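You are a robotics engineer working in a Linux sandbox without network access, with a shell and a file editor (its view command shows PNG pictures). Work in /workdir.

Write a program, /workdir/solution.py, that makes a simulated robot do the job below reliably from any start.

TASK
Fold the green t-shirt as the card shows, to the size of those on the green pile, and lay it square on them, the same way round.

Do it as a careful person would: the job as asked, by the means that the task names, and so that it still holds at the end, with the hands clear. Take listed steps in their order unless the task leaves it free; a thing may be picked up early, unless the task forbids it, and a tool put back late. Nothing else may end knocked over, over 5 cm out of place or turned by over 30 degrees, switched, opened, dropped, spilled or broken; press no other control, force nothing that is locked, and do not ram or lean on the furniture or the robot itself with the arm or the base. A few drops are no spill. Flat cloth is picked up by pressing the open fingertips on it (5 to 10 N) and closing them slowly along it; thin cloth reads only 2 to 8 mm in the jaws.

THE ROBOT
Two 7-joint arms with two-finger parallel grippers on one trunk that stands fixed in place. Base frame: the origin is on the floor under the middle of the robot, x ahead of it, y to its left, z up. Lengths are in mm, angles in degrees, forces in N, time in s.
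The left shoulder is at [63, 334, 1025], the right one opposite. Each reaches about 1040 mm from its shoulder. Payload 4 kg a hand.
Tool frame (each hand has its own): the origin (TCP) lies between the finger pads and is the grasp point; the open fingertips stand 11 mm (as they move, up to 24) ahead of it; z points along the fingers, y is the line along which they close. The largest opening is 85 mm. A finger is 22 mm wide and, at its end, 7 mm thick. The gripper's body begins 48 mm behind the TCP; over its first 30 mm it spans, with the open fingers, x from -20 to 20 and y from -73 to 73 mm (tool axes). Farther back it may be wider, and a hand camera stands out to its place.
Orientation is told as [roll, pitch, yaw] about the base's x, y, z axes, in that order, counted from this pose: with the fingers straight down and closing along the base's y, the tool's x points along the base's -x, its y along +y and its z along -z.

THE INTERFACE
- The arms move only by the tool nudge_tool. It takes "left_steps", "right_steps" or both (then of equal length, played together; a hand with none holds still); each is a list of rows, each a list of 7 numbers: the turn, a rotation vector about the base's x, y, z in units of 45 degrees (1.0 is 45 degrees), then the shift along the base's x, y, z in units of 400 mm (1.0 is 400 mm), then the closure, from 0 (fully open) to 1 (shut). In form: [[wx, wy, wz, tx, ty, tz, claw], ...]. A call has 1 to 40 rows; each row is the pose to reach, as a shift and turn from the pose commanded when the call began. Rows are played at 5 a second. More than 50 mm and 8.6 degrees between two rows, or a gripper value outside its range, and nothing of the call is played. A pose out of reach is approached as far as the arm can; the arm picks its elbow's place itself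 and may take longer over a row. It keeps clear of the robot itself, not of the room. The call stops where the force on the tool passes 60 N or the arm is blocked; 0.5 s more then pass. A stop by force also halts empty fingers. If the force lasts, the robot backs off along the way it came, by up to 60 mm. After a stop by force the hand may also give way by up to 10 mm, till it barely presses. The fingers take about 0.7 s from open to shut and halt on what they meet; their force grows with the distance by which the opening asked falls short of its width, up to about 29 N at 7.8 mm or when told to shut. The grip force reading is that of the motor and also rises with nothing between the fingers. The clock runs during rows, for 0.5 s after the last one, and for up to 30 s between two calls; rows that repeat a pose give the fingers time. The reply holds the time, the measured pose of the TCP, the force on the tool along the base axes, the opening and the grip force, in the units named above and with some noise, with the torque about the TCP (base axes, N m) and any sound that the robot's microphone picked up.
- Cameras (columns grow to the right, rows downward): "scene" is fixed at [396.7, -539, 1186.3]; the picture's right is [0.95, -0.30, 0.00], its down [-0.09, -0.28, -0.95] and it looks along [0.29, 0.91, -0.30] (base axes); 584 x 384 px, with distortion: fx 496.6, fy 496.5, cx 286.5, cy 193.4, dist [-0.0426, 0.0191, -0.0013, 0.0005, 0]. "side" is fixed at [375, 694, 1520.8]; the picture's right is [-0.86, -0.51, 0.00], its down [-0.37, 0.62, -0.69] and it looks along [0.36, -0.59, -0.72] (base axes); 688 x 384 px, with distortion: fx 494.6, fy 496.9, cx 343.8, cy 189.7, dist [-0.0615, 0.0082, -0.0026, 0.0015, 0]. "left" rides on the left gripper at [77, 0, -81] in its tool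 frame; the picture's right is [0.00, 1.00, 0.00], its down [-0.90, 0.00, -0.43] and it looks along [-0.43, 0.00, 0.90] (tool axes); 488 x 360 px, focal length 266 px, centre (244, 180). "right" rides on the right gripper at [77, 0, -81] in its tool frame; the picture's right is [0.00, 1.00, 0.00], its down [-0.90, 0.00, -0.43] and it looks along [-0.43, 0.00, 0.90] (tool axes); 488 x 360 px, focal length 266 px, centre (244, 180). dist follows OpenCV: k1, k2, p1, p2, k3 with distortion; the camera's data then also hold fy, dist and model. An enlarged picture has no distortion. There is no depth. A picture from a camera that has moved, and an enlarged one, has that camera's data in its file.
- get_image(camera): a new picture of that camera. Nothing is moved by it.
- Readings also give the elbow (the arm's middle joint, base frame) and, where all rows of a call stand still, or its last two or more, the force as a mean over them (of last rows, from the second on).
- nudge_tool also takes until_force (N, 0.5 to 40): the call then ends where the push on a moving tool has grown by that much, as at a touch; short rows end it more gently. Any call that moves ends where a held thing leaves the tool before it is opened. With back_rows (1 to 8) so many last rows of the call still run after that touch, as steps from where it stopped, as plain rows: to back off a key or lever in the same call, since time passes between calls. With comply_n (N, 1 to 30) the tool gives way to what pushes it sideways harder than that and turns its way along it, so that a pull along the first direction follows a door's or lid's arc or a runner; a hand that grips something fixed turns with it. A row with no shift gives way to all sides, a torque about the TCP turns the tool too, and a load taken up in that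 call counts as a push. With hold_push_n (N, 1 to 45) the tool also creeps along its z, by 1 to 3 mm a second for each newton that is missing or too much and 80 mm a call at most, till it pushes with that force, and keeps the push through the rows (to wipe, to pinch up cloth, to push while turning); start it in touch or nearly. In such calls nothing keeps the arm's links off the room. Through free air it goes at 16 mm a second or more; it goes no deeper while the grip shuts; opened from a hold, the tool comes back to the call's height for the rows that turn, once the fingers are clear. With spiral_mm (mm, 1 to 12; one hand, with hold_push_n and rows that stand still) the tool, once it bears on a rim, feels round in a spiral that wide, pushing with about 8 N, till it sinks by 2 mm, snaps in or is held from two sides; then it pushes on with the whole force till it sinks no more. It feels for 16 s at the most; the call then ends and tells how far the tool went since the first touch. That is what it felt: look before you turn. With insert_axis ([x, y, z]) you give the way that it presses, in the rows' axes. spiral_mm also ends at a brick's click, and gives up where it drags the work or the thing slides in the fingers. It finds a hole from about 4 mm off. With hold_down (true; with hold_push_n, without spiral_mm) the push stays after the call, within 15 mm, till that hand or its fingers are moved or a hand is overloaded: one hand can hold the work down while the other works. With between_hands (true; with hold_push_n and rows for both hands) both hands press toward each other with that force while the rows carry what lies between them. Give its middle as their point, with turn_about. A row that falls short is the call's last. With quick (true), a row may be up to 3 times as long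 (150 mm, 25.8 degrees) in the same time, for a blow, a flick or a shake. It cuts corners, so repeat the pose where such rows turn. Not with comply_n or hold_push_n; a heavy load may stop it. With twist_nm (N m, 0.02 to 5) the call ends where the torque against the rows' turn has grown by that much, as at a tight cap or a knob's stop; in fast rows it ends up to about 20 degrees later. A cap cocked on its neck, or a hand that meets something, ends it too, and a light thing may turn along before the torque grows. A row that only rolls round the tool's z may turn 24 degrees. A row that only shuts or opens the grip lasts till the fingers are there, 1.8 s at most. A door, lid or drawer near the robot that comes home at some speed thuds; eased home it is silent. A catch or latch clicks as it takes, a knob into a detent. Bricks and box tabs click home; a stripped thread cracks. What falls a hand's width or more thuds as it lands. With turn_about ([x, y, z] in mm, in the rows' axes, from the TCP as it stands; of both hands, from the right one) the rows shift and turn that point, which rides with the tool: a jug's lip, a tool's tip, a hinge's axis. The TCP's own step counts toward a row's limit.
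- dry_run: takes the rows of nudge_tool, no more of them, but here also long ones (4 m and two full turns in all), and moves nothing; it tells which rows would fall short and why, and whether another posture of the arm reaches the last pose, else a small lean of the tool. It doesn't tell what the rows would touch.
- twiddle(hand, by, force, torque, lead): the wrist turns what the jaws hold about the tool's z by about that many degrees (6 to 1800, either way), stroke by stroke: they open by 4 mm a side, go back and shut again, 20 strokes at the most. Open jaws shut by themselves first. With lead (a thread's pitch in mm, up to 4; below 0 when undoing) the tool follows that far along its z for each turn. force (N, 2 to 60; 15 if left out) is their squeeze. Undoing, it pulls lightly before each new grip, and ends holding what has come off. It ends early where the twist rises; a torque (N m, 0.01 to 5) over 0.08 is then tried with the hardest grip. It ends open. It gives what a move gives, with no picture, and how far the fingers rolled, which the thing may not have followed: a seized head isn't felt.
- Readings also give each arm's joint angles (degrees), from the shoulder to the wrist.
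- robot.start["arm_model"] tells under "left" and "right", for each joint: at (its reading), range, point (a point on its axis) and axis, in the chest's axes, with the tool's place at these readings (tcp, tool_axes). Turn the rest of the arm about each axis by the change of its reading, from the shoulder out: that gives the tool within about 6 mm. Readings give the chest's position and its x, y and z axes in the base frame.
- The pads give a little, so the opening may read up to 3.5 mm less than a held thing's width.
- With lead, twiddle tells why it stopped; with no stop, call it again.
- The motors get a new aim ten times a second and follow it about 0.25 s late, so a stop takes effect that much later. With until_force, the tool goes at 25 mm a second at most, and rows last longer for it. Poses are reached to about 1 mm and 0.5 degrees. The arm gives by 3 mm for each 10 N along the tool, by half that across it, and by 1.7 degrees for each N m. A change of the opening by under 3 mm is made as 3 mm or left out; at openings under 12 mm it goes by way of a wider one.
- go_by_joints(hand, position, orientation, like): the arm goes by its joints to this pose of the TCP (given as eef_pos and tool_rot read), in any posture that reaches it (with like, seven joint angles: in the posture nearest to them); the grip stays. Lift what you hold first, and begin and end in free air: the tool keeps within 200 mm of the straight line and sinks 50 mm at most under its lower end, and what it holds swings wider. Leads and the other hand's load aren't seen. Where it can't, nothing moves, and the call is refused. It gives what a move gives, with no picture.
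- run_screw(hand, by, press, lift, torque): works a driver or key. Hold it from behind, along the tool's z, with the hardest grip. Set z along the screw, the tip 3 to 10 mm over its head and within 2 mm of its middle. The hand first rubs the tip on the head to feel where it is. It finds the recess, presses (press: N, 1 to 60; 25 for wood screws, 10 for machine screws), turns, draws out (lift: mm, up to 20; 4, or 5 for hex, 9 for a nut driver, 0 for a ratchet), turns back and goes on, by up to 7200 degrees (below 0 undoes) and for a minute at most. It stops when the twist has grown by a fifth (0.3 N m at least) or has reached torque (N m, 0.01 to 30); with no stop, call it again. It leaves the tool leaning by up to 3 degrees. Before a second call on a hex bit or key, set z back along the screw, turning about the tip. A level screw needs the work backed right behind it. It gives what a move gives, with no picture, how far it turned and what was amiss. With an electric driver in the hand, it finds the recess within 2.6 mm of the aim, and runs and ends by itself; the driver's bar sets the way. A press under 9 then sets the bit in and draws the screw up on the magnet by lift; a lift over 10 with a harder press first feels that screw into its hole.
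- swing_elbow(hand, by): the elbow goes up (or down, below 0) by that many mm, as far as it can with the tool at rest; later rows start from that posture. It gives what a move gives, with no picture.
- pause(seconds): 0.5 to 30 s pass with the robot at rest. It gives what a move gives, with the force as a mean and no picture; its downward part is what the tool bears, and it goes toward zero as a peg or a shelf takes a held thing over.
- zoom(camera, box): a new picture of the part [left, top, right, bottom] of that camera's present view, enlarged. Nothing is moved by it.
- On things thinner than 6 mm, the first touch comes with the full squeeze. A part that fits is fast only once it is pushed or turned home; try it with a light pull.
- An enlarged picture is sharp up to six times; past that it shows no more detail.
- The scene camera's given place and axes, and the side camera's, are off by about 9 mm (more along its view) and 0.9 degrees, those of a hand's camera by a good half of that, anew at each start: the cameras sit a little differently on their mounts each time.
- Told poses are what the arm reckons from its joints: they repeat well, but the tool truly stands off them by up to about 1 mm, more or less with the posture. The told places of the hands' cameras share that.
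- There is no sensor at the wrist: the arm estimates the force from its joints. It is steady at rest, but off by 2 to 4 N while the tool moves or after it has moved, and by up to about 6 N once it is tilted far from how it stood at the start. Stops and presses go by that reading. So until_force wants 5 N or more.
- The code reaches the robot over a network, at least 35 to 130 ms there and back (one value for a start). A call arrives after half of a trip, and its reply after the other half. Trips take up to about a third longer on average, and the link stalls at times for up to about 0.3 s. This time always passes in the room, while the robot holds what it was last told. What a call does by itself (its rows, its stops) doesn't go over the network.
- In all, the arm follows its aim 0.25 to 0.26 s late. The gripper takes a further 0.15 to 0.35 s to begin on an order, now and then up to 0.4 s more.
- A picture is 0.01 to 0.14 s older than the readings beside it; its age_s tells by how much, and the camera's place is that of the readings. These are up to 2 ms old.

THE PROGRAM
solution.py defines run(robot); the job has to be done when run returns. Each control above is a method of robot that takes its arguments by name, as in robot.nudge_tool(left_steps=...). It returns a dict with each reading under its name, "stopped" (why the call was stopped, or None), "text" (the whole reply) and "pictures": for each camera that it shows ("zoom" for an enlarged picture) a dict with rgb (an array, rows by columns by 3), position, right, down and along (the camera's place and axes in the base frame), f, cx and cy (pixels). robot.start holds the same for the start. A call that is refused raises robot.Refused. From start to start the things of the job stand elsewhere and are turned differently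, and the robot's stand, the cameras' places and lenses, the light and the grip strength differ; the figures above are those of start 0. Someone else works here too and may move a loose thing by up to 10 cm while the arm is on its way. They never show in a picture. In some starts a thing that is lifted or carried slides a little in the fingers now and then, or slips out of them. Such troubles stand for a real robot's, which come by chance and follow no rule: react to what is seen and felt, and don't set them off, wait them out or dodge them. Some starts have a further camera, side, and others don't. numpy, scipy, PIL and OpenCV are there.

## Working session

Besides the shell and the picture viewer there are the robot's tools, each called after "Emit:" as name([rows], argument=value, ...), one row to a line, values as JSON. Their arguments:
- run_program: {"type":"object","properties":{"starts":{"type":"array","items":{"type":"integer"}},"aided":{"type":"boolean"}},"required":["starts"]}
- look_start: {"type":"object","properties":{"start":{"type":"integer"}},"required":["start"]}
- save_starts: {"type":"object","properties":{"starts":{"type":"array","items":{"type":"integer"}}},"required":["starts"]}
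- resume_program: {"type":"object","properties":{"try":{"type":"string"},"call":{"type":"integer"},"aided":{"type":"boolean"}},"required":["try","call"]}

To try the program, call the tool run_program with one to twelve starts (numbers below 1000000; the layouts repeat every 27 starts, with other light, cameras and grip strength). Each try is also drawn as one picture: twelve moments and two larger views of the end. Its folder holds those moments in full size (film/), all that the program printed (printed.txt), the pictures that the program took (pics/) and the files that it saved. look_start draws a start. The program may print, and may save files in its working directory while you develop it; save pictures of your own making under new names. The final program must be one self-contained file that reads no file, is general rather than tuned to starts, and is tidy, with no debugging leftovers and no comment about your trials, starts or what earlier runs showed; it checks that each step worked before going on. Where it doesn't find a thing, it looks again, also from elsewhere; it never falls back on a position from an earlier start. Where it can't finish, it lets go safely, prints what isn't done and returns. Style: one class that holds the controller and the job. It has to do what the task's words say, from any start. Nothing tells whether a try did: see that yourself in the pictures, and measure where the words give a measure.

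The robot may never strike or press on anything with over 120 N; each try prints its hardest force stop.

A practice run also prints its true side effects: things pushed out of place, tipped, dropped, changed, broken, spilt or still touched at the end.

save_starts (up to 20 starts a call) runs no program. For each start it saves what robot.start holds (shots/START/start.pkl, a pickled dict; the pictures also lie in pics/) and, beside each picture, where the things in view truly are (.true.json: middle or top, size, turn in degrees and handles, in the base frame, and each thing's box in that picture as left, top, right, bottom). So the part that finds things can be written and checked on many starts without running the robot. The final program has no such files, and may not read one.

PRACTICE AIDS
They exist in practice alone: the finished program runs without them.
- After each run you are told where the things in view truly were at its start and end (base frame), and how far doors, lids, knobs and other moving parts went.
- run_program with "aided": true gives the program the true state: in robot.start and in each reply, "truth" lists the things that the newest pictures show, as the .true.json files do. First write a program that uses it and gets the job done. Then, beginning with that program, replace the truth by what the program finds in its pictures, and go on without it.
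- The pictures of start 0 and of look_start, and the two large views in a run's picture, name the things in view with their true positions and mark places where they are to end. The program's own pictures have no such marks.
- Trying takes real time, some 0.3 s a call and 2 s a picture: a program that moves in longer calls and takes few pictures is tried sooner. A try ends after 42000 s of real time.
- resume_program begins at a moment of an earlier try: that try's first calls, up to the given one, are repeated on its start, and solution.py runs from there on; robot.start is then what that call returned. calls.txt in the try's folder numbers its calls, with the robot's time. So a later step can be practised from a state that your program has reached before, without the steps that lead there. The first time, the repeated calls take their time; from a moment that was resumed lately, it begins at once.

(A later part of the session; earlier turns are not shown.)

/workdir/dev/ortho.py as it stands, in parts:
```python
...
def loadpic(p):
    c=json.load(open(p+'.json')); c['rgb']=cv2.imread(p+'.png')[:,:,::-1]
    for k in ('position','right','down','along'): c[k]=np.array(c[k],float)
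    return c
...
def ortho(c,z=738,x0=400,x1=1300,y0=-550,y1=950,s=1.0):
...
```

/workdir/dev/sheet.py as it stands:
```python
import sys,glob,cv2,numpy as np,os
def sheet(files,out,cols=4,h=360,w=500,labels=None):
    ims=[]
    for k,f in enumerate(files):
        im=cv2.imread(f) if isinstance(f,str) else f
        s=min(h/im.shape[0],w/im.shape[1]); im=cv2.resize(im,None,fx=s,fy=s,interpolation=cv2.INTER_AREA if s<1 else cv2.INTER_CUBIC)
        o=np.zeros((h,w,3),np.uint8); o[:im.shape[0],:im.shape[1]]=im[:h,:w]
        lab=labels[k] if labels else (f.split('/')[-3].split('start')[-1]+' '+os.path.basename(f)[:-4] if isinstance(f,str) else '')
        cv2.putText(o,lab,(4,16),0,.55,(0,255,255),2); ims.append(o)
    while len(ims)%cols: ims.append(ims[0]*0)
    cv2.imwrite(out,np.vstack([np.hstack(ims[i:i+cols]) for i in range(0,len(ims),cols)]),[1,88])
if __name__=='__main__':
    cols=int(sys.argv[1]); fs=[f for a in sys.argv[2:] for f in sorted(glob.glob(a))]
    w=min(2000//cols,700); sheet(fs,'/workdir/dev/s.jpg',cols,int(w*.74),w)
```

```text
#52 t=88.3 real=2723 l:[789.2, 453.8, 771.4] F[-1.1, 0.1, 2.1] o30.4 g0.0 q[-13, 60, -3, 63, -3, 35, 14] r:[788.6, 130.8, 778.3] F[0.3, 2.0, 0.1] o30.4 g0.1 q[-137, -79, -122, 41, -81, 50, 42] 
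#53 t=89.8 real=2762 l:[790.1, 453.9, 871.6] F[0.5, 0.9, -1.0] o30.4 g0.1 q[-12, 53, -2, 59, -3, 46, 13] r:[788.8, 128.5, 866.0] F[1.1, 1.0, 0.0] o30.4 g0.0 q[-137, -73, -118, 37, -77, 58, 35] 
#54 t=93.2 real=2774 l:[609.7, 440.0, 1215.5] F[0.0, -2.4, 1.4] o85.2 g0.0 q[-18, 15, -4, 64, -5, 74, 15] r:[479.0, -81.3, 1140.2] F[0.4, 2.6, 0.4] o85.2 g0.2 q[-87, -19, -84, 96, -47, 64, 57] 
   pic 56 {'centre': [765.0, 208.0, 753.0], 'own_corners': [[601.0, 279.0, 751.0], [825.0, 465.0, 744.0], [698.0, 185.0, 751.0], [770.0, 110.0, 754.0]], 'neck': [766.0, 52.0, 742.0], 'lies_open': 0.43, 'top_z': 790.0}

start 7: the program ran to its end; ended at 90 s after 57 calls; force stops 0; side effects: none; picture: runs/006_start7/film.png
truly, at the start (base frame, mm): green t-shirt middle [652.0, 174.0, 766.0], its own corners (two of the hem, then the upper outer ends) [[670.0, 167.0, 741.0], [636.0, 225.0, 741.0], [614.0, 261.0, 745.0], [719.0, 101.0, 741.0]], the middle of its top edge [651.0, 289.0, 741.0], 24% lying open; folded green t-shirt middle [655.0, -141.0, 771.0], turned -85.0 degrees; folded green t-shirt middle [668.0, -134.0, 750.0], turned -88.0 degrees
truly, at the end (base frame, mm): green t-shirt middle [735.0, 355.0, 750.0], its own corners (two of the hem, then the upper outer ends) [[697.0, 283.0, 742.0], [785.0, 120.0, 744.0], [540.0, 253.0, 744.0], [801.0, 553.0, 748.0]], the middle of its top edge [641.0, 492.0, 742.0], 60% lying open; folded green t-shirt middle [655.0, -141.0, 771.0], turned -85.0 degrees; folded green t-shirt middle [668.0, -134.0, 750.0], turned -88.0 degrees
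 as the tool got
#40 t=66.5 real=1617 r:[542.7, 232.3, 766.0] F[2.4, 0.2, -0.5] o42.0 g0.3 q[41, 74, -34, 36, 35, 68, -11] stopped in row 4 (right hand): the force on the tool changed by as much as was asked; the commanded pose now lies on the row's line, as far along as the tool got stopped in row 4 (right hand): the force on the tool changed by as much as was asked; the commanded pose now lies on the row's line, as far along as the tool got
   pic 42 {'centre': [625.0, 413.0, 751.0], 'own_corners': [[662.0, 342.0, 752.0], [530.0, 210.0, 742.0], [667.0, 224.0, 753.0], [624.0, 652.0, 743.0]], 'neck': [643.0, 443.0, 769.0], 'lies_open': 0.47, 'top_z': 794.0}
#43 t=75.1 real=2045 l:[625.5, 627.8, 768.3] F[0.1, -1.3, 6.9] o6.5 g14.9 q[-17, 62, 25, 60, -26, 63, 42] r:[542.1, 235.6, 767.4] F[1.1, 1.2, 7.5] o8.8 g3.1 q[41, 74, -34, 36, 34, 67, -11] 
   pic 45 {'centre': [626.0, 420.0, 751.0], 'own_corners': [[661.0, 350.0, 750.0], [530.0, 220.0, 744.0], [670.0, 230.0, 754.0], [625.0, 630.0, 742.0]], 'neck': [642.0, 451.0, 769.0], 'lies_open': 0.44, 'top_z': 792.0}
D 400.9693255100693
#46 t=78.2 real=2190 l:[518.8, 541.3, 1124.6] F[0.0, -0.4, -0.2] o6.0 g14.0 q[-20, 17, 21, 75, -23, 79, 62] r:[520.7, 127.0, 1121.6] F[-1.6, 2.1, -1.0] o3.2 g14.1 q[25, 40, -45, 47, 26, 81, 3] 
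   pic 50 {'centre': [538.0, 355.0, 1011.0], 'own_corners': [[575.0, 279.0, 975.0], [515.0, 113.0, 1095.0], [536.0, 254.0, 800.0], [527.0, 541.0, 1099.0]], 'neck': [564.0, 486.0, 915.0], 'lies_open': 0.22, 'top_z': 1124.0}
#51 t=82.1 real=2374 l:[789.8, 541.2, 771.4] F[-1.3, -1.2, 1.9] o6.0 g13.7 q[-11, 64, 20, 56, -36, 45, 39] r:[791.8, 126.4, 769.0] F[-1.4, 0.6, 3.6] o3.2 g13.7 q[21, 76, -32, 41, 37, 35, -5] 
#52 t=84.2 real=2477 l:[788.6, 540.9, 770.5] F[0.2, -0.5, 1.8] o30.0 g0.0 q[-11, 64, 20, 57, -36, 44, 39] r:[791.5, 126.3, 769.2] F[-0.6, 0.4, -0.1] o30.5 g0.2 q[21, 76, -32, 41, 37, 35, -5] 
#53 t=86.2 real=2528 l:[789.0, 541.1, 869.8] F[-0.4, -1.1, 0.1] o30.0 g0.1 q[-10, 58, 23, 52, -32, 55, 34] r:[790.8, 126.9, 865.0] F[1.2, -0.8, -0.2] o30.5 g0.0 q[21, 69, -34, 38, 34, 44, -2] 
#54 t=89.2 real=2539 l:[608.9, 439.6, 1215.0] F[0.1, -1.1, -0.2] o85.2 g0.1 q[4, 16, 28, 64, -18, 76, 22] r:[481.0, -83.9, 1139.5] F[-0.2, 0.4, -1.5] o84.8 g0.2 q[-42, 8, -72, 96, -3, 48, 18] 
   pic 56 {'centre': [735.0, 355.0, 750.0], 'own_corners': [[697.0, 283.0, 742.0], [785.0, 120.0, 744.0], [540.0, 253.0, 744.0], [801.0, 553.0, 748.0]], 'neck': [641.0, 492.0, 742.0], 'lies_open': 0.6, 'top_z': 780.0}

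start 8: the program ran to its end; ended at 88 s after 57 calls; force stops 0; side effects: none; picture: runs/006_start8/film.png
truly, at the start (base frame, mm): green t-shirt middle [652.0, 174.0, 766.0], its own corners (two of the hem, then the upper outer ends) [[670.0, 167.0, 741.0], [636.0, 225.0, 741.0], [614.0, 261.0, 745.0], [719.0, 101.0, 741.0]], the middle of its top edge [652.0, 289.0, 741.0], 24% lying open; folded green t-shirt middle [708.0, -83.0, 771.0], turned -68.0 degrees
truly, at the end (base frame, mm): green t-shirt middle [682.0, 324.0, 747.0], its own corners (two of the hem, then the upper outer ends) [[811.0, 524.0, 769.0], [649.0, 411.0, 742.0], [806.0, 104.0, 748.0], [476.0, 426.0, 734.0]], the middle of its top edge [575.0, 188.0, 742.0], 69% lying open; folded green t-shirt middle [708.0, -83.0, 771.0], turned -68.0 degrees
r along as the tool got
#40 t=66.3 real=2427 r:[656.7, 202.0, 765.2] F[0.8, -0.1, 1.6] o59.1 g0.0 q[34, 74, -28, 36, 31, 54, -10] stopped in row 4 (right hand): the force on the tool changed by as much as was asked; the commanded pose now lies on the row's line, as far along as the tool got stopped in row 4 (right hand): the force on the tool changed by as much as was asked; the commanded pose now lies on the row's line, as far along as the tool got
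   pic 42 {'centre': [588.0, 370.0, 753.0], 'own_corners': [[633.0, 598.0, 750.0], [620.0, 514.0, 742.0], [662.0, 185.0, 753.0], [602.0, 351.0, 741.0]], 'neck': [503.0, 190.0, 745.0], 'lies_open': 0.41, 'top_z': 791.0}
#43 t=74.6 real=2748 l:[634.8, 578.1, 768.8] F[-3.2, 1.2, 6.8] o6.4 g10.7 q[-15, 59, 18, 65, -18, 58, -43] r:[656.8, 205.5, 769.3] F[-0.8, 0.3, 7.9] o4.4 g8.2 q[35, 74, -28, 36, 31, 55, -10] 
   pic 45 {'centre': [598.0, 365.0, 753.0], 'own_corners': [[646.0, 599.0, 755.0], [639.0, 506.0, 742.0], [654.0, 201.0, 753.0], [603.0, 348.0, 741.0]], 'neck': [504.0, 191.0, 746.0], 'lies_open': 0.41, 'top_z': 790.0}
D 373.2489249817071
#46 t=78.7 real=2883 l:[519.7, 512.6, 1123.6] F[-2.8, 0.6, -3.3] o4.0 g4.3 q[-36, 15, -7, 78, -14, 75, 52] r:[520.3, 126.7, 1121.4] F[-0.1, 1.6, -0.4] o4.0 g8.1 q[27, 39, -39, 47, 22, 81, 5] 
   pic 50 {'centre': [512.0, 325.0, 986.0], 'own_corners': [[543.0, 503.0, 1118.0], [541.0, 406.0, 929.0], [519.0, 122.0, 1105.0], [512.0, 435.0, 813.0]], 'neck': [523.0, 197.0, 887.0], 'lies_open': 0.21, 'top_z': 1125.0}
#51 t=82.2 real=3001 l:[790.4, 512.3, 771.0] F[-4.0, 3.0, 1.1] o4.0 g4.9 q[-16, 62, 2, 59, -12, 39, 25] r:[791.7, 126.1, 768.8] F[-1.0, 0.7, 1.0] o4.0 g8.1 q[22, 75, -29, 40, 32, 35, -2] 
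#52 t=83.5 real=3037 l:[790.0, 512.8, 770.5] F[-3.3, 3.1, -0.2] o30.0 g0.0 q[-16, 62, 1, 59, -12, 38, 25] r:[791.8, 126.0, 768.4] F[0.7, -0.4, 1.0] o30.0 g0.1 q[22, 75, -28, 41, 32, 34, -3] 
#53 t=84.8 real=3063 l:[788.9, 512.0, 869.0] F[-4.9, 3.0, -3.5] o30.0 g0.1 q[-16, 55, 2, 55, -11, 49, 23] r:[789.9, 127.7, 867.1] F[1.6, -0.5, -1.5] o30.0 g0.1 q[22, 68, -30, 38, 29, 44, -1] 
#54 t=87.7 real=3078 l:[608.7, 439.1, 1214.0] F[-4.8, 1.1, -3.2] o85.2 g0.0 q[-14, 15, 2, 65, -8, 74, 16] r:[480.5, -83.7, 1140.5] F[1.7, 0.3, -3.3] o85.2 g0.1 q[-34, 5, -60, 96, -8, 48, 23] 
   pic 56 {'centre': [682.0, 324.0, 747.0], 'own_corners': [[811.0, 524.0, 769.0], [649.0, 411.0, 742.0], [806.0, 104.0, 748.0], [476.0, 426.0, 734.0]], 'neck': [575.0, 188.0, 742.0], 'lies_open': 0.69, 'top_z': 779.0}

start 9: the program ran to its end; ended at 88 s after 57 calls; force stops 0; side effects: none; picture: runs/006_start9/film.png
truly, at the start (base frame, mm): green t-shirt middle [652.0, 174.0, 766.0], its own corners (two of the hem, then the upper outer ends) [[670.0, 167.0, 741.0], [636.0, 225.0, 741.0], [614.0, 261.0, 745.0], [719.0, 101.0, 741.0]], the middle of its top edge [651.0, 289.0, 741.0], 24% lying open; folded green t-shirt middle [683.0, -143.0, 771.0], turned -72.0 degrees; folded green t-shirt middle [692.0, -132.0, 750.0], turned -75.0 degrees
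truly, at the end (base frame, mm): green t-shirt middle [736.0, 327.0, 752.0], its own corners (two of the hem, then the upper outer ends) [[689.0, 415.0, 749.0], [809.0, 459.0, 760.0], [582.0, 453.0, 747.0], [802.0, 115.0, 743.0]], the middle of its top edge [626.0, 219.0, 742.0], 48% lying open; folded green t-shirt middle [683.0, -143.0, 771.0], turned -72.0 degrees; folded green t-shirt middle [692.0, -132.0, 750.0], turned -75.0 degrees
ong as the tool got
#40 t=64.9 real=1941 r:[604.8, 202.0, 764.0] F[-0.7, 0.4, 1.5] o59.9 g0.0 q[56, 74, 1, 38, 32, 62, -86] stopped in row 4 (right hand): the force on the tool changed by as much as was asked; the commanded pose now lies on the row's line, as far along as the tool got stopped in row 4 (right hand): the force on the tool changed by as much as was asked; the commanded pose now lies on the row's line, as far along as the tool got
   pic 42 {'centre': [654.0, 366.0, 756.0], 'own_corners': [[643.0, 366.0, 782.0], [625.0, 528.0, 748.0], [624.0, 254.0, 750.0], [598.0, 186.0, 745.0]], 'neck': [655.0, 275.0, 741.0], 'lies_open': 0.29, 'top_z': 785.0}
#43 t=73.9 real=2574 l:[629.1, 510.5, 775.1] F[-2.2, -1.1, 7.2] o11.5 g26.7 q[-13, 54, 10, 72, -10, 54, 15] r:[605.9, 204.3, 768.6] F[-0.8, 0.9, 7.4] o3.6 g10.3 q[56, 74, 1, 36, 32, 63, -85] 
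   pic 45 {'centre': [648.0, 364.0, 755.0], 'own_corners': [[582.0, 390.0, 755.0], [630.0, 511.0, 748.0], [628.0, 253.0, 750.0], [606.0, 203.0, 745.0]], 'neck': [655.0, 278.0, 741.0], 'lies_open': 0.28, 'top_z': 793.0}
D 307.07764490434664
#46 t=77.4 real=2717 l:[517.9, 446.1, 1126.8] F[-1.2, -1.3, 0.9] o10.9 g25.6 q[-23, 10, 0, 84, -14, 72, 46] r:[519.0, 126.8, 1122.9] F[-0.8, 1.0, 0.7] o3.6 g9.6 q[29, 38, -34, 48, 18, 80, 7] 
   pic 50 {'centre': [521.0, 324.0, 1023.0], 'own_corners': [[491.0, 415.0, 988.0], [529.0, 442.0, 1101.0], [523.0, 434.0, 870.0], [518.0, 122.0, 1100.0]], 'neck': [538.0, 227.0, 907.0], 'lies_open': 0.18, 'top_z': 1151.0}
#51 t=80.8 real=2841 l:[789.5, 445.7, 774.7] F[-2.6, -0.8, 4.8] o10.9 g25.4 q[-8, 60, 6, 64, -15, 35, 22] r:[789.7, 125.9, 768.6] F[-0.4, 0.8, 2.2] o3.1 g9.0 q[23, 74, -24, 41, 25, 33, 1] 
#52 t=83.8 real=2969 l:[790.9, 445.7, 777.3] F[-0.1, -1.3, -0.3] o30.0 g0.3 q[-8, 60, 6, 63, -15, 37, 21] r:[788.8, 126.0, 768.4] F[-0.7, -1.0, 1.8] o30.5 g0.0 q[23, 74, -23, 42, 25, 32, 0] 
#53 t=84.9 real=3006 l:[787.6, 446.8, 873.2] F[-1.6, -0.5, 0.6] o30.0 g0.1 q[-8, 52, 7, 60, -13, 47, 19] r:[788.6, 127.2, 867.8] F[-1.1, -0.5, -1.7] o30.5 g0.0 q[24, 67, -24, 38, 23, 43, 1] 
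#54 t=88.3 real=3022 l:[608.1, 439.1, 1218.4] F[-0.7, -0.9, 0.8] o85.1 g0.1 q[-10, 15, 8, 64, -10, 75, 18] r:[479.6, -83.1, 1143.0] F[-1.7, -0.4, -0.9] o85.1 g0.1 q[-22, 3, -47, 96, -12, 49, 26] 
   pic 56 {'centre': [736.0, 327.0, 752.0], 'own_corners': [[689.0, 415.0, 749.0], [809.0, 459.0, 760.0], [582.0, 453.0, 747.0], [802.0, 115.0, 743.0]], 'neck': [626.0, 219.0, 742.0], 'lies_open': 0.48, 'top_z': 797.0}

start 10: the program ran to its end; ended at 95 s after 57 calls; force stops 0; side effects: none; picture: runs/006_start10/film.png
truly, at the start (base frame, mm): green t-shirt middle [652.0, 174.0, 766.0], its own corners (two of the hem, then the upper outer ends) [[670.0, 167.0, 741.0], [636.0, 225.0, 741.0], [614.0, 261.0, 745.0], [719.0, 101.0, 741.0]], the middle of its top edge [652.0, 289.0, 741.0], 24% lying open; folded green t-shirt middle [714.0, -120.0, 771.0], turned -97.0 degrees; folded green t-shirt middle [724.0, -124.0, 750.0], turned -100.0 degrees
truly, at the end (base frame, mm): green t-shirt middle [759.0, 264.0, 753.0], its own corners (two of the hem, then the upper outer ends) [[603.0, 327.0, 752.0], [816.0, 506.0, 742.0], [670.0, 239.0, 747.0], [782.0, 110.0, 744.0]], the middle of its top edge [801.0, 90.0, 757.0], 39% lying open; folded green t-shirt middle [714.0, -120.0, 771.0], turned -97.0 degrees
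r along as the tool got
#40 t=73.0 real=1708 r:[602.2, 284.3, 765.3] F[-0.1, 1.8, 1.6] o59.3 g0.3 q[28, 81, -47, 35, 22, 50, 48] stopped in row 4 (right hand): the force on the tool changed by as much as was asked; the commanded pose now lies on the row's line, as far along as the tool got stopped in row 4 (right hand): the force on the tool changed by as much as was asked; the commanded pose now lies on the row's line, as far along as the tool got
   pic 42 {'centre': [603.0, 416.0, 752.0], 'own_corners': [[713.0, 491.0, 742.0], [636.0, 676.0, 751.0], [693.0, 367.0, 743.0], [603.0, 267.0, 741.0]], 'neck': [626.0, 249.0, 750.0], 'lies_open': 0.42, 'top_z': 779.0}
#43 t=81.5 real=2229 l:[639.0, 652.0, 766.2] F[-3.2, -0.3, 7.4] o4.3 g5.5 q[-18, 66, 31, 53, -31, 68, -36] r:[603.2, 287.5, 769.2] F[0.7, 0.6, 7.9] o8.2 g34.6 q[29, 81, -47, 34, 22, 50, 48] 
   pic 45 {'centre': [609.0, 418.0, 753.0], 'own_corners': [[717.0, 489.0, 742.0], [649.0, 674.0, 751.0], [691.0, 366.0, 743.0], [601.0, 270.0, 741.0]], 'neck': [624.0, 267.0, 757.0], 'lies_open': 0.37, 'top_z': 779.0}
D 366.2538600479181
#46 t=85.7 real=2473 l:[518.9, 505.0, 1124.1] F[-0.1, -2.6, -1.1] o4.3 g5.4 q[-24, 14, 9, 79, -18, 75, 55] r:[518.8, 128.8, 1122.2] F[1.0, 1.2, 1.4] o7.4 g33.5 q[28, 38, -36, 47, 19, 80, 6] 
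   pic 50 {'centre': [519.0, 265.0, 1055.0], 'own_corners': [[551.0, 325.0, 896.0], [543.0, 492.0, 1117.0], [541.0, 236.0, 951.0], [503.0, 108.0, 1099.0]], 'neck': [523.0, 96.0, 1115.0], 'lies_open': 0.2, 'top_z': 1130.0}
#51 t=89.4 real=2663 l:[789.3, 504.9, 770.2] F[-1.4, -2.2, 0.5] o4.3 g5.5 q[-10, 62, 13, 60, -27, 40, 32] r:[789.4, 128.8, 771.1] F[-1.4, 1.6, 1.8] o7.4 g32.6 q[23, 75, -25, 41, 26, 34, 0] 
#52 t=90.8 real=2722 l:[788.8, 504.9, 769.2] F[-1.0, -0.5, 0.3] o30.4 g0.0 q[-10, 62, 13, 60, -27, 40, 32] r:[790.4, 126.7, 769.6] F[1.1, -0.4, 3.6] o30.4 g0.1 q[23, 75, -25, 41, 26, 33, 0] 
#53 t=92.2 real=2758 l:[789.0, 505.6, 869.5] F[0.1, -0.5, -0.9] o30.4 g0.1 q[-10, 55, 15, 56, -24, 51, 28] r:[789.1, 128.6, 866.9] F[-0.4, -0.8, 0.2] o30.4 g0.0 q[23, 68, -26, 38, 24, 43, 2] 
#54 t=95.0 real=2769 l:[608.1, 439.0, 1215.2] F[-1.0, -0.1, -0.6] o85.0 g0.0 q[-3, 15, 18, 65, -14, 74, 20] r:[478.8, -82.3, 1141.8] F[0.1, 0.2, 0.5] o85.0 g0.1 q[-32, 5, -58, 96, -10, 49, 24] 
   pic 56 {'centre': [759.0, 264.0, 753.0], 'own_corners': [[603.0, 327.0, 752.0], [816.0, 506.0, 742.0], [670.0, 239.0, 747.0], [782.0, 110.0, 744.0]], 'neck': [801.0, 90.0, 757.0], 'lies_open': 0.39, 'top_z': 786.0}

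start 11: the program ran to its end; ended at 44 s after 56 calls; force stops 0; side effects: none; picture: runs/006_start11/film.png
truly, at the start (base frame, mm): green t-shirt middle [652.0, 174.0, 766.0], its own corners (two of the hem, then the upper outer ends) [[670.0, 167.0, 741.0], [636.0, 225.0, 741.0], [614.0, 261.0, 745.0], [719.0, 101.0, 741.0]], the middle of its top edge [651.0, 289.0, 741.0], 24% lying open; folded green t-shirt middle [660.0, -104.0, 771.0], turned -74.0 degrees; folded green t-shirt middle [670.0, -92.0, 750.0], turned -76.0 degrees
truly, at the end (base frame, mm): green t-shirt middle [652.0, 174.0, 766.0], its own corners (two of the hem, then the upper outer ends) [[670.0, 167.0, 741.0], [636.0, 225.0, 741.0], [614.0, 261.0, 745.0], [719.0, 101.0, 741.0]], the middle of its top edge [651.0, 289.0, 741.0], 24% lying open; folded green t-shirt middle [660.0, -104.0, 771.0], turned -74.0 degrees; folded green t-shirt middle [670.0, -92.0, 750.0], turned -76.0 degrees
 'top_z': 813.0}
#42 t=37.7 real=161 l:[486.2, 294.5, 1058.1] F[0.8, -1.2, 2.6] o0.0 g28.0 q[141, -63, 59, 91, 64, 114, 175] r:[466.2, -79.9, 1037.7] F[0.9, -6.2, 2.3] o0.0 g29.1 q[-27, 16, -38, 138, -122, 41, 167] 
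   pic 44 {'centre': [652.0, 174.0, 766.0], 'own_corners': [[670.0, 167.0, 741.0], [636.0, 225.0, 741.0], [614.0, 261.0, 745.0], [719.0, 101.0, 741.0]], 'neck': [651.0, 289.0, 741.0], 'lies_open': 0.24, 'top_z': 813.0}
D 374.9338074914024
#45 t=39.0 real=169 l:[485.0, 293.6, 1087.2] F[-0.6, -2.0, -0.2] o0.0 g28.2 q[143, -61, 57, 87, 63, 118, 176] r:[465.9, -80.3, 1078.1] F[2.8, -6.7, 1.9] o0.0 g28.2 q[-34, 8, -43, 134, -109, 40, 149]  left hand out of reach, approached as far as the arm can: row 1 (row 1: joint 6, 7 at its end (1 is at the shoulder); short by 11.0 mm and 0.0 degrees)
   pic 49 {'centre': [652.0, 174.0, 766.0], 'own_corners': [[670.0, 167.0, 741.0], [636.0, 225.0, 741.0], [614.0, 261.0, 745.0], [719.0, 101.0, 741.0]], 'neck': [651.0, 289.0, 741.0], 'lies_open': 0.24, 'top_z': 813.0}
#50 t=40.3 real=180 l:[484.6, 293.9, 1086.2] F[-1.8, -1.8, -0.7] o0.0 g28.4 q[142, -61, 57, 88, 63, 117, 175] r:[465.4, -68.2, 1073.7] F[1.5, -6.4, 2.6] o0.0 g28.9 q[-32, 8, -44, 133, -108, 35, 145]  left hand out of reach, approached as far as the arm can: row 1 (row 1: joint 6, 7 at its end (1 is at the shoulder); short by 13.0 mm and 7.0 degrees)
#51 t=41.7 real=187 l:[484.5, 293.9, 1086.2] F[-2.0, -1.7, -0.7] o30.1 g0.0 q[142, -61, 57, 88, 63, 117, 175] r:[465.4, -68.3, 1073.2] F[0.6, -6.7, 2.9] o30.1 g0.1 q[-32, 8, -44, 133, -108, 35, 145] 
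#52 t=42.6 real=190 l:[483.3, 292.9, 1091.4] F[-1.5, -0.9, -2.5] o30.1 g0.1 q[142, -60, 57, 87, 63, 117, 175] r:[465.7, -69.1, 1106.6] F[1.5, -4.9, 2.7] o30.1 g0.1 q[-34, 2, -44, 129, -96, 38, 130]  left hand out of reach, approached as far as the arm can: row 1 (row 1: joint 6, 7 at its end (1 is at the shoulder); short by 28.0 mm and 0.0 degrees)
#53 t=43.9 real=195 l:[483.3, 292.9, 1091.4] F[-1.4, -1.0, -2.5] o33.9 g0.0 q[142, -60, 57, 87, 63, 117, 175] r:[466.2, -68.6, 1109.6] F[1.7, -6.5, -0.6] o33.9 g0.1 q[-34, 1, -44, 127, -92, 38, 124]  left hand out of reach, approached as far as the arm can: row 1 (row 1: joint 6, 7 at its end (1 is at the shoulder); short by 16.0 mm and 8.0 degrees)
   pic 55 {'centre': [652.0, 174.0, 766.0], 'own_corners': [[670.0, 167.0, 741.0], [636.0, 225.0, 741.0], [614.0, 261.0, 745.0], [719.0, 101.0, 741.0]], 'neck': [651.0, 289.0, 741.0], 'lies_open': 0.24, 'top_z': 813.0}
```

```bash
cd /workdir; ls -la --time-style=full-iso runs/006*/solution.py runs/006*/printed.txt
```

```text
-rw-r--r-- 1 agent agent 8583 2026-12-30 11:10:31.770147704 +0000 runs/006_start0/printed.txt
-rw-r--r-- 1 agent agent 1971 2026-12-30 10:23:54.537388593 +0000 runs/006_start0/solution.py
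-rw-r--r-- 1 agent agent 8524 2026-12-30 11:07:56.910154659 +0000 runs/006_start1/printed.txt
-rw-r--r-- 1 agent agent 1971 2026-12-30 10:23:54.061795944 +0000 runs/006_start1/solution.py
-rw-r--r-- 1 agent agent 8586 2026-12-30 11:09:16.186151099 +0000 runs/006_start10/printed.txt
-rw-r--r-- 1 agent agent 1971 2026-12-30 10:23:02.964144246 +0000 runs/006_start10/solution.py
-rw-r--r-- 1 agent agent 9659 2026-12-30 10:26:22.718266670 +0000 runs/006_start11/printed.txt
-rw-r--r-- 1 agent agent 1971 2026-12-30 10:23:03.748462103 +0000 runs/006_start11/solution.py
-rw-r--r-- 1 agent agent 8576 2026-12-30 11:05:16.158161878 +0000 runs/006_start2/printed.txt
-rw-r--r-- 1 agent agent 1971 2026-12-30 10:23:02.965963450 +0000 runs/006_start2/solution.py
-rw-r--r-- 1 agent agent 9687 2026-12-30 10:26:27.262266466 +0000 runs/006_start3/printed.txt
-rw-r--r-- 1 agent agent 1971 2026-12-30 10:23:03.797320580 +0000 runs/006_start3/solution.py
-rw-r--r-- 1 agent agent 8545 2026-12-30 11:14:22.386137348 +0000 runs/006_start4/printed.txt
-rw-r--r-- 1 agent agent 1971 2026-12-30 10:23:49.398394897 +0000 runs/006_start4/solution.py
-rw-r--r-- 1 agent agent 9653 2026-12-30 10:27:21.746264020 +0000 runs/006_start5/printed.txt
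-rw-r--r-- 1 agent agent 1971 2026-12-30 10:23:58.601768953 +0000 runs/006_start5/solution.py
-rw-r--r-- 1 agent agent 8597 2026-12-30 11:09:20.770150893 +0000 runs/006_start6/printed.txt
-rw-r--r-- 1 agent agent 1971 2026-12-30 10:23:02.704816907 +0000 runs/006_start6/solution.py
-rw-r--r-- 1 agent agent 8587 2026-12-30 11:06:20.790158976 +0000 runs/006_start7/printed.txt
-rw-r--r-- 1 agent agent 1971 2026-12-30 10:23:57.995545161 +0000 runs/006_start7/solution.py
-rw-r--r-- 1 agent agent 8591 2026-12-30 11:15:08.570135274 +0000 runs/006_start8/printed.txt
-rw-r--r-- 1 agent agent 1971 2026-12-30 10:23:47.660466109 +0000 runs/006_start8/solution.py
-rw-r--r-- 1 agent agent 8569 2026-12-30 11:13:29.158139738 +0000 runs/006_start9/printed.txt
-rw-r--r-- 1 agent agent 1971 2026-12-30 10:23:03.965721660 +0000 runs/006_start9/solution.py
```

```bash
cd /workdir; sed -e 's/stopped in row.*//' -e 's/ q\[[^]]*\]//g' runs/006_start0/printed.txt | grep -v pic | cut -c1-200 | head -32; head -6 runs/006_start3/printed.txt | cut -c1-330; cd dev; python3 - <<'E'
from ortho import *
from sheet import sheet
import glob
ims=[];lab=[]
for k in (0,1,2,7,8):
    fs=sorted(glob.glob(f'../runs/006_start{k}/pics/*_zoom.png'))
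    for f in fs[::2]:
        n=int(f.split('/')[-1][:3]); c=loadpic(f[:-12]+f'{n-2:03d}_left')
        ims.append(ortho(c,x0=420,x1=900,y0=30,y1=780,s=1.2)); lab.append(f'{k} {n-2}')
sheet(ims,'s.jpg',3,400,625,lab)
E
```

```text
#2 t=4.8 real=17 l:[557.5, 331.1, 1048.0] F[0.1, 0.6, -1.1] o85.2 g0.1 r:[475.1, -145.6, 1050.4] F[-0.2, -1.6, -1.5] o85.2 g0.1 
#3 t=5.6 real=19 l:[560.4, 330.2, 1050.1] F[-0.1, 1.3, -1.6] o85.2 g0.1 r:[479.2, -150.1, 1050.3] F[-0.6, -0.3, -0.7] o85.2 g0.1 
  pinch left [650 180] 0 0
#4 t=8.0 real=73 l:[651.1, 179.8, 775.4] F[-1.0, 1.0, 10.9] o50.7 g2.3 
#5 t=9.2 real=187 l:[652.1, 179.5, 776.9] F[-1.0, 1.0, 4.9] o50.4 g0.6 
#7 t=13.4 real=546 l:[652.5, 179.7, 780.8] F[-0.3, 0.3, 7.9] o8.4 g20.8 
#9 t=16.9 real=738 l:[617.1, 169.7, 1356.4] F[0.0, -0.1, -0.7] o8.1 g19.3 
#10 t=21.4 real=923 r:[443.7, -113.3, 1050.2] F[4.7, -3.8, 0.1] o85.2 g0.1  right hand out of reach, approached as far as the arm can: row 10 (row 10: joint 4 at its end (1 is at the shoulder); short 
hang 0 255.0
#13 t=25.3 real=1103 l:[629.7, 402.8, 775.9] F[-1.9, -4.8, 12.2] o7.5 g18.6 r:[429.5, -100.1, 1050.2] F[4.8, -1.2, 0.2] o85.2 g0.0 
#14 t=28.0 real=1241 l:[630.7, 403.9, 780.1] F[-0.5, 0.9, 0.7] o29.7 g0.0 
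#15 t=29.2 real=1283 l:[627.4, 404.9, 868.7] F[0.5, 0.2, -1.0] o29.7 g0.2 
#16 t=31.9 real=1291 l:[607.1, 440.3, 1216.0] F[0.7, 0.9, -0.6] o84.9 g0.1 r:[479.3, -79.6, 1150.4] F[1.7, -0.2, -0.2] o85.2 g0.0 
  pinch left [631. 177.] -94 0
#21 t=36.4 real=1315 l:[628.9, 176.8, 769.2] F[0.6, 0.4, -0.5] o30.3 g0.2 
#22 t=37.5 real=1351 l:[629.3, 176.9, 767.8] F[0.3, 0.4, 1.7] o30.3 g0.4 
#24 t=45.6 real=1631 l:[630.4, 176.2, 767.5] F[-0.7, 0.1, 7.0] o8.1 g5.7 
#26 t=49.3 real=1754 l:[618.3, 170.7, 1355.1] F[-0.1, 0.1, -1.0] o4.8 g28.7 
#27 t=52.4 real=1876 r:[444.1, -94.3, 1080.1] F[4.4, -3.4, 1.5] o85.2 g0.2  right hand out of reach, approached as far as the arm can: row 6 (row 6: joint 4 at its end (1 is at the shoulder); short by
hang 2 505.0
#30 t=57.0 real=2056 l:[628.5, 656.5, 769.4] F[0.3, 0.3, 1.6] o4.8 g29.1 r:[430.0, -99.4, 1050.5] F[3.1, -0.3, 1.0] o85.2 g0.1 
#31 t=58.3 real=2110 l:[628.4, 656.2, 768.6] F[0.0, 0.3, -0.5] o29.7 g0.0 
#32 t=59.5 real=2152 l:[628.2, 656.3, 868.4] F[-0.5, 0.2, -1.7] o29.7 g0.1 
#33 t=63.1 real=2167 l:[608.5, 442.0, 1215.6] F[-0.8, 0.5, 0.3] o85.2 g0.0 r:[480.9, -79.3, 1150.1] F[1.1, -2.6, -0.8] o85.2 g0.2 
  pinch left [637. 664.] 83 0
  pinch right [647. 205.] 43 19
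#38 t=67.6 real=2204 l:[634.7, 665.5, 768.5] F[0.5, 0.4, 0.3] o30.0 g0.0 r:[649.5, 206.0, 775.3] F[0.1, -0.2, -1.2] o29.7 g0.0 
#39 t=68.8 real=2249 l:[635.7, 665.7, 768.0] F[-0.1, 0.8, 0.8] o30.0 g0.1 
#40 t=70.3 real=2306 r:[650.5, 206.7, 768.2] F[1.6, -1.1, 0.9] o29.7 g0.3 
#43 t=73.7 real=2470 l:[636.6, 667.1, 767.6] F[-1.9, 0.9, 6.5] o2.4 g28.3 r:[651.9, 209.7, 768.5] F[-0.3, -1.4, 8.0] o2.4 g28.8 
D 457.65582045899953
#46 t=78.0 real=2608 l:[518.8, 596.3, 1123.5] F[-0.4, 0.0, -1.3] o2.1 g28.9 r:[519.2, 128.7, 1122.5] F[1.0, 0.4, -2.4] o2.4 g28.7 
#2 t=2.2 real=11 l:[463.9, 337.4, 1082.3] F[-2.1, -0.8, 0.7] o85.3 g0.1 q[-41, 61, -122, 87, 62, 117, 175] r:[515.9, -108.9, 1023.3] F[-0.6, 1.3, 0.0] o85.3 g0.0 q[17, 26, -14, 77, 8, 74, 86]  left hand out of reach, approached as far as the arm can: row 8 (row 8: joint 6, 7 at its end (1 is at the shoulder); short by 8.0 mm and
  pinch left [565 200] 0 0
#3 t=3.0 real=14 l:[464.2, 336.4, 1081.8] F[-2.7, -0.9, 0.2] o85.3 g0.1 q[-41, 61, -122, 87, 62, 117, 175]  left hand out of reach, approached as far as the arm can: row 1 (row 1: joint 6, 7 at its end (1 is at the shoulder); short by 12.0 mm and 7.0 degrees)
#4 t=4.3 real=19 l:[464.4, 336.7, 1063.6] F[-1.3, 0.6, 0.3] o50.4 g0.2 q[-42, 61, -120, 90, 61, 114, 176] 
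   pic 5 {'centre': [652.0, 174.0, 766.0], 'own_corners': [[670.0, 167.0, 741.0], [636.0, 225.0, 741.0], [614.0, 261.0, 745.0], [719.0, 101.0, 741.0]], 'neck': [652.0, 289.0, 741.0], 'lies_open': 0.24, 'top_z': 813.0}
#6 t=7.4 real=32 l:[464.4, 336.3, 1049.4] F[-1.6, -0.9, 0.0] o0.0 g28.3 q[-43, 63, -119, 92, 62, 113, 175] Traceback (most recent call last):
  File "<stdin>", line 8, in <module>
  File "/workdir/dev/ortho.py", line 3, in loadpic
    c=json.load(open(p+'.json')); c['rgb']=cv2.imread(p+'.png')[:,:,::-1]
                ~~~~^^^^^^^^^^^
FileNotFoundError: [Errno 2] No such file or directory: '../runs/006_start7/pics/067_left.json'
```

View /workdir/dev/s.jpg

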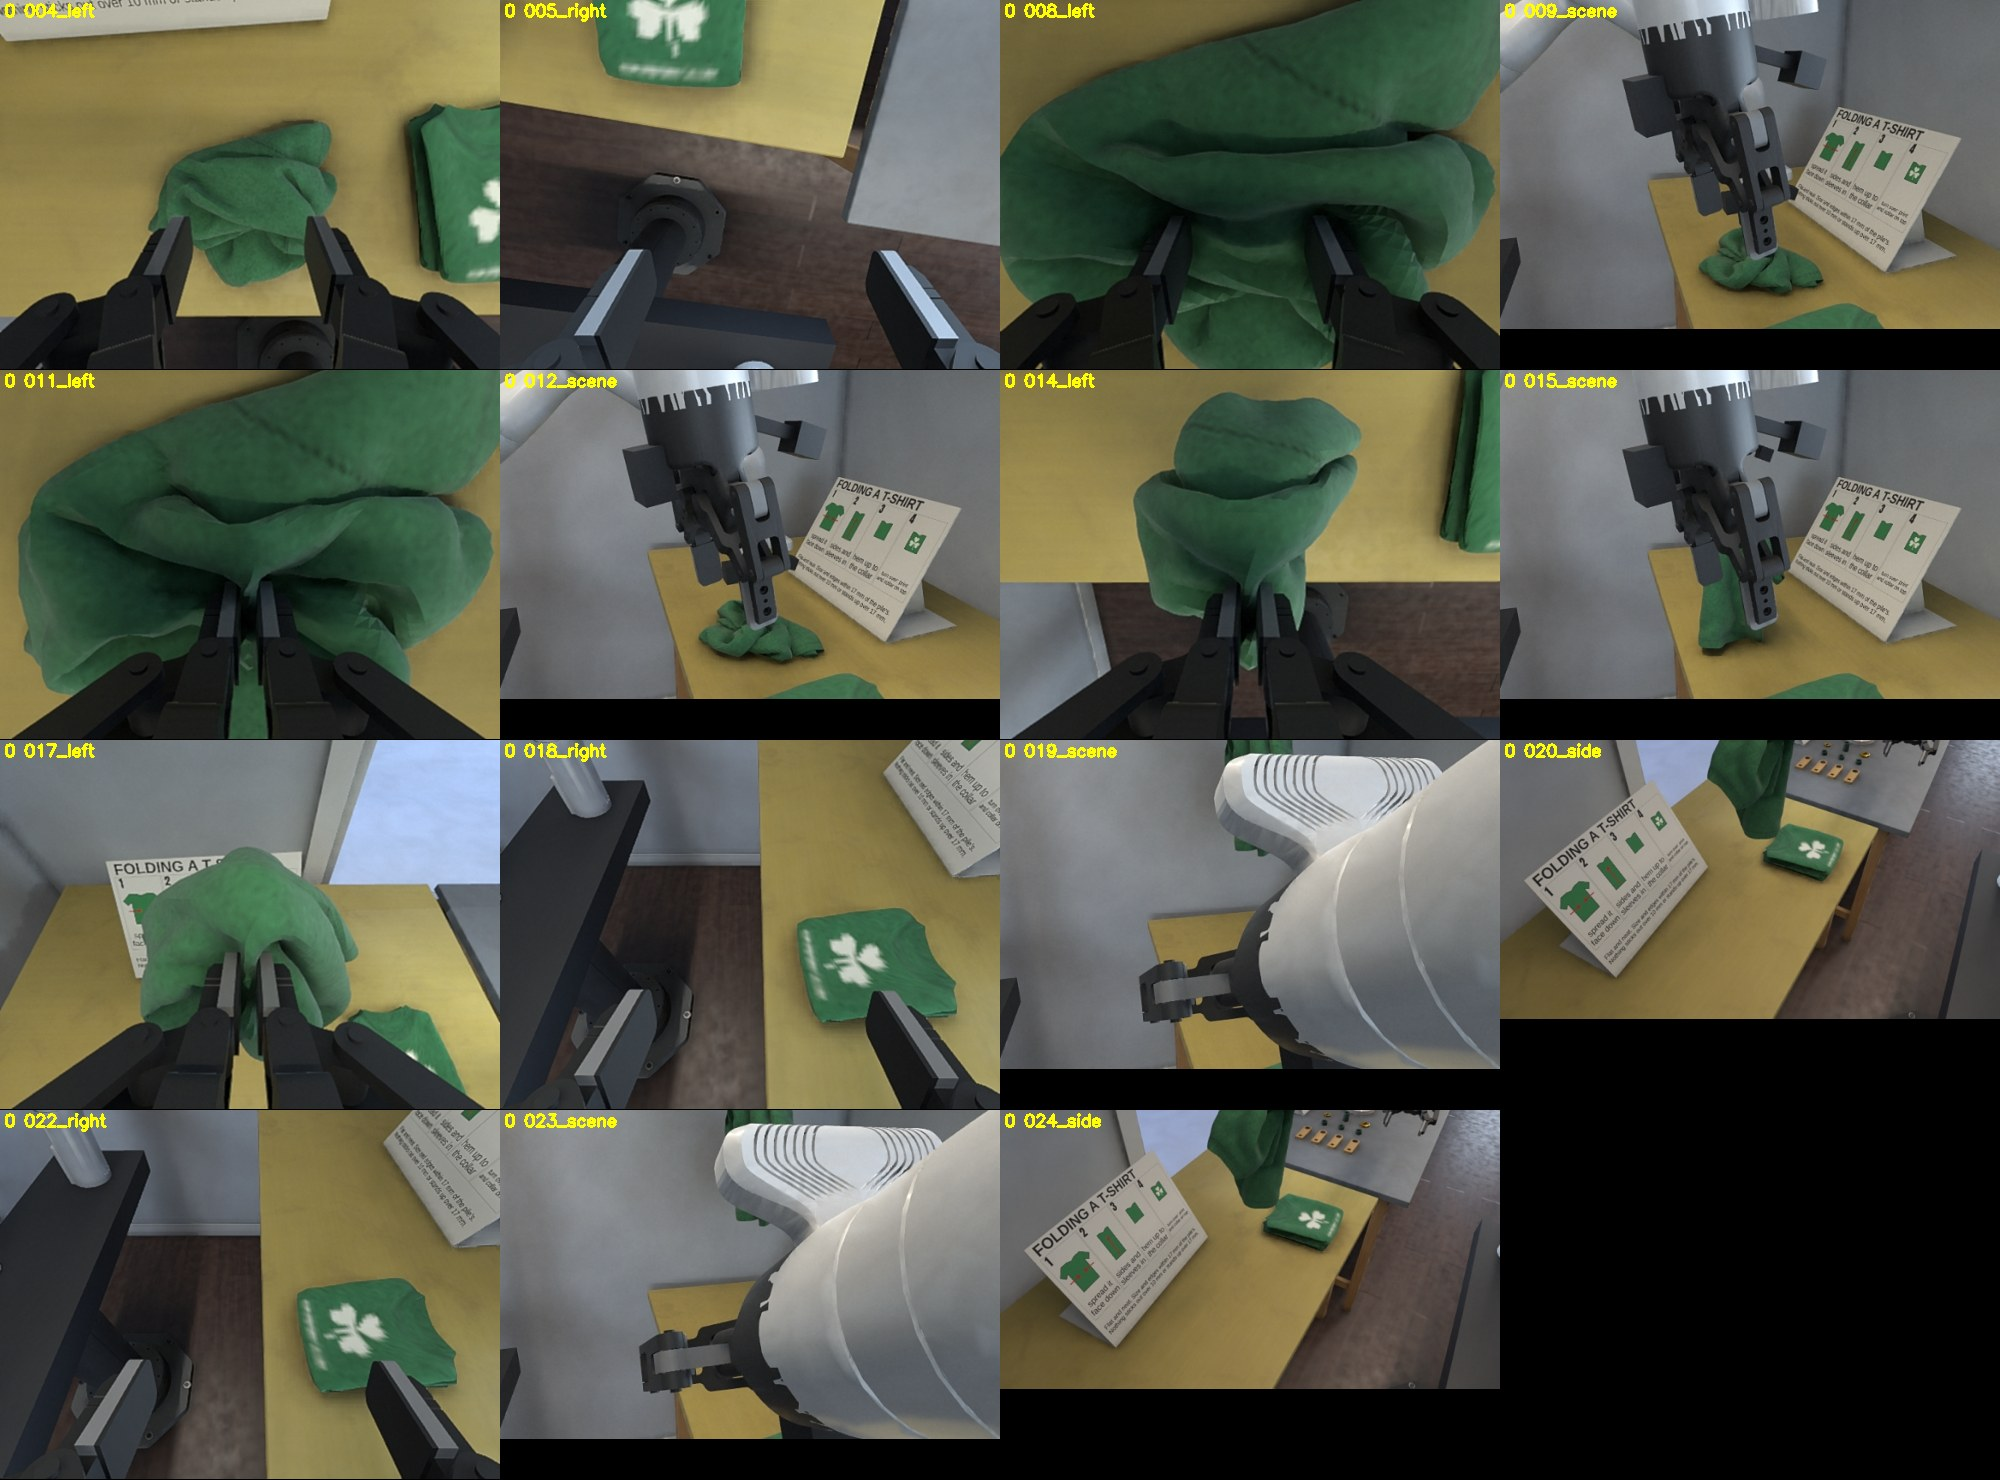

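```bash
cd /workdir/dev; rm s.jpg; python3 - <<'E'
from ortho import *
from sheet import sheet
import glob
ims=[];lab=[]
for k in (0,1,2,7):
    al=sorted(glob.glob(f'../runs/006_start{k}/pics/*.png'))
    zs=[i for i,f in enumerate(al) if 'zoom' in f][::2]
    for i in zs:
        f=[f for f in al[:i] if 'left' in f][-1]; c=loadpic(f[:-4])
        ims.append(ortho(c,x0=420,x1=900,y0=30,y1=780,s=1.2)); lab.append(f'{k} {f[-12:]}')
sheet(ims,'s.jpg',3,400,625,lab)
E
```

```text
(no output)
```

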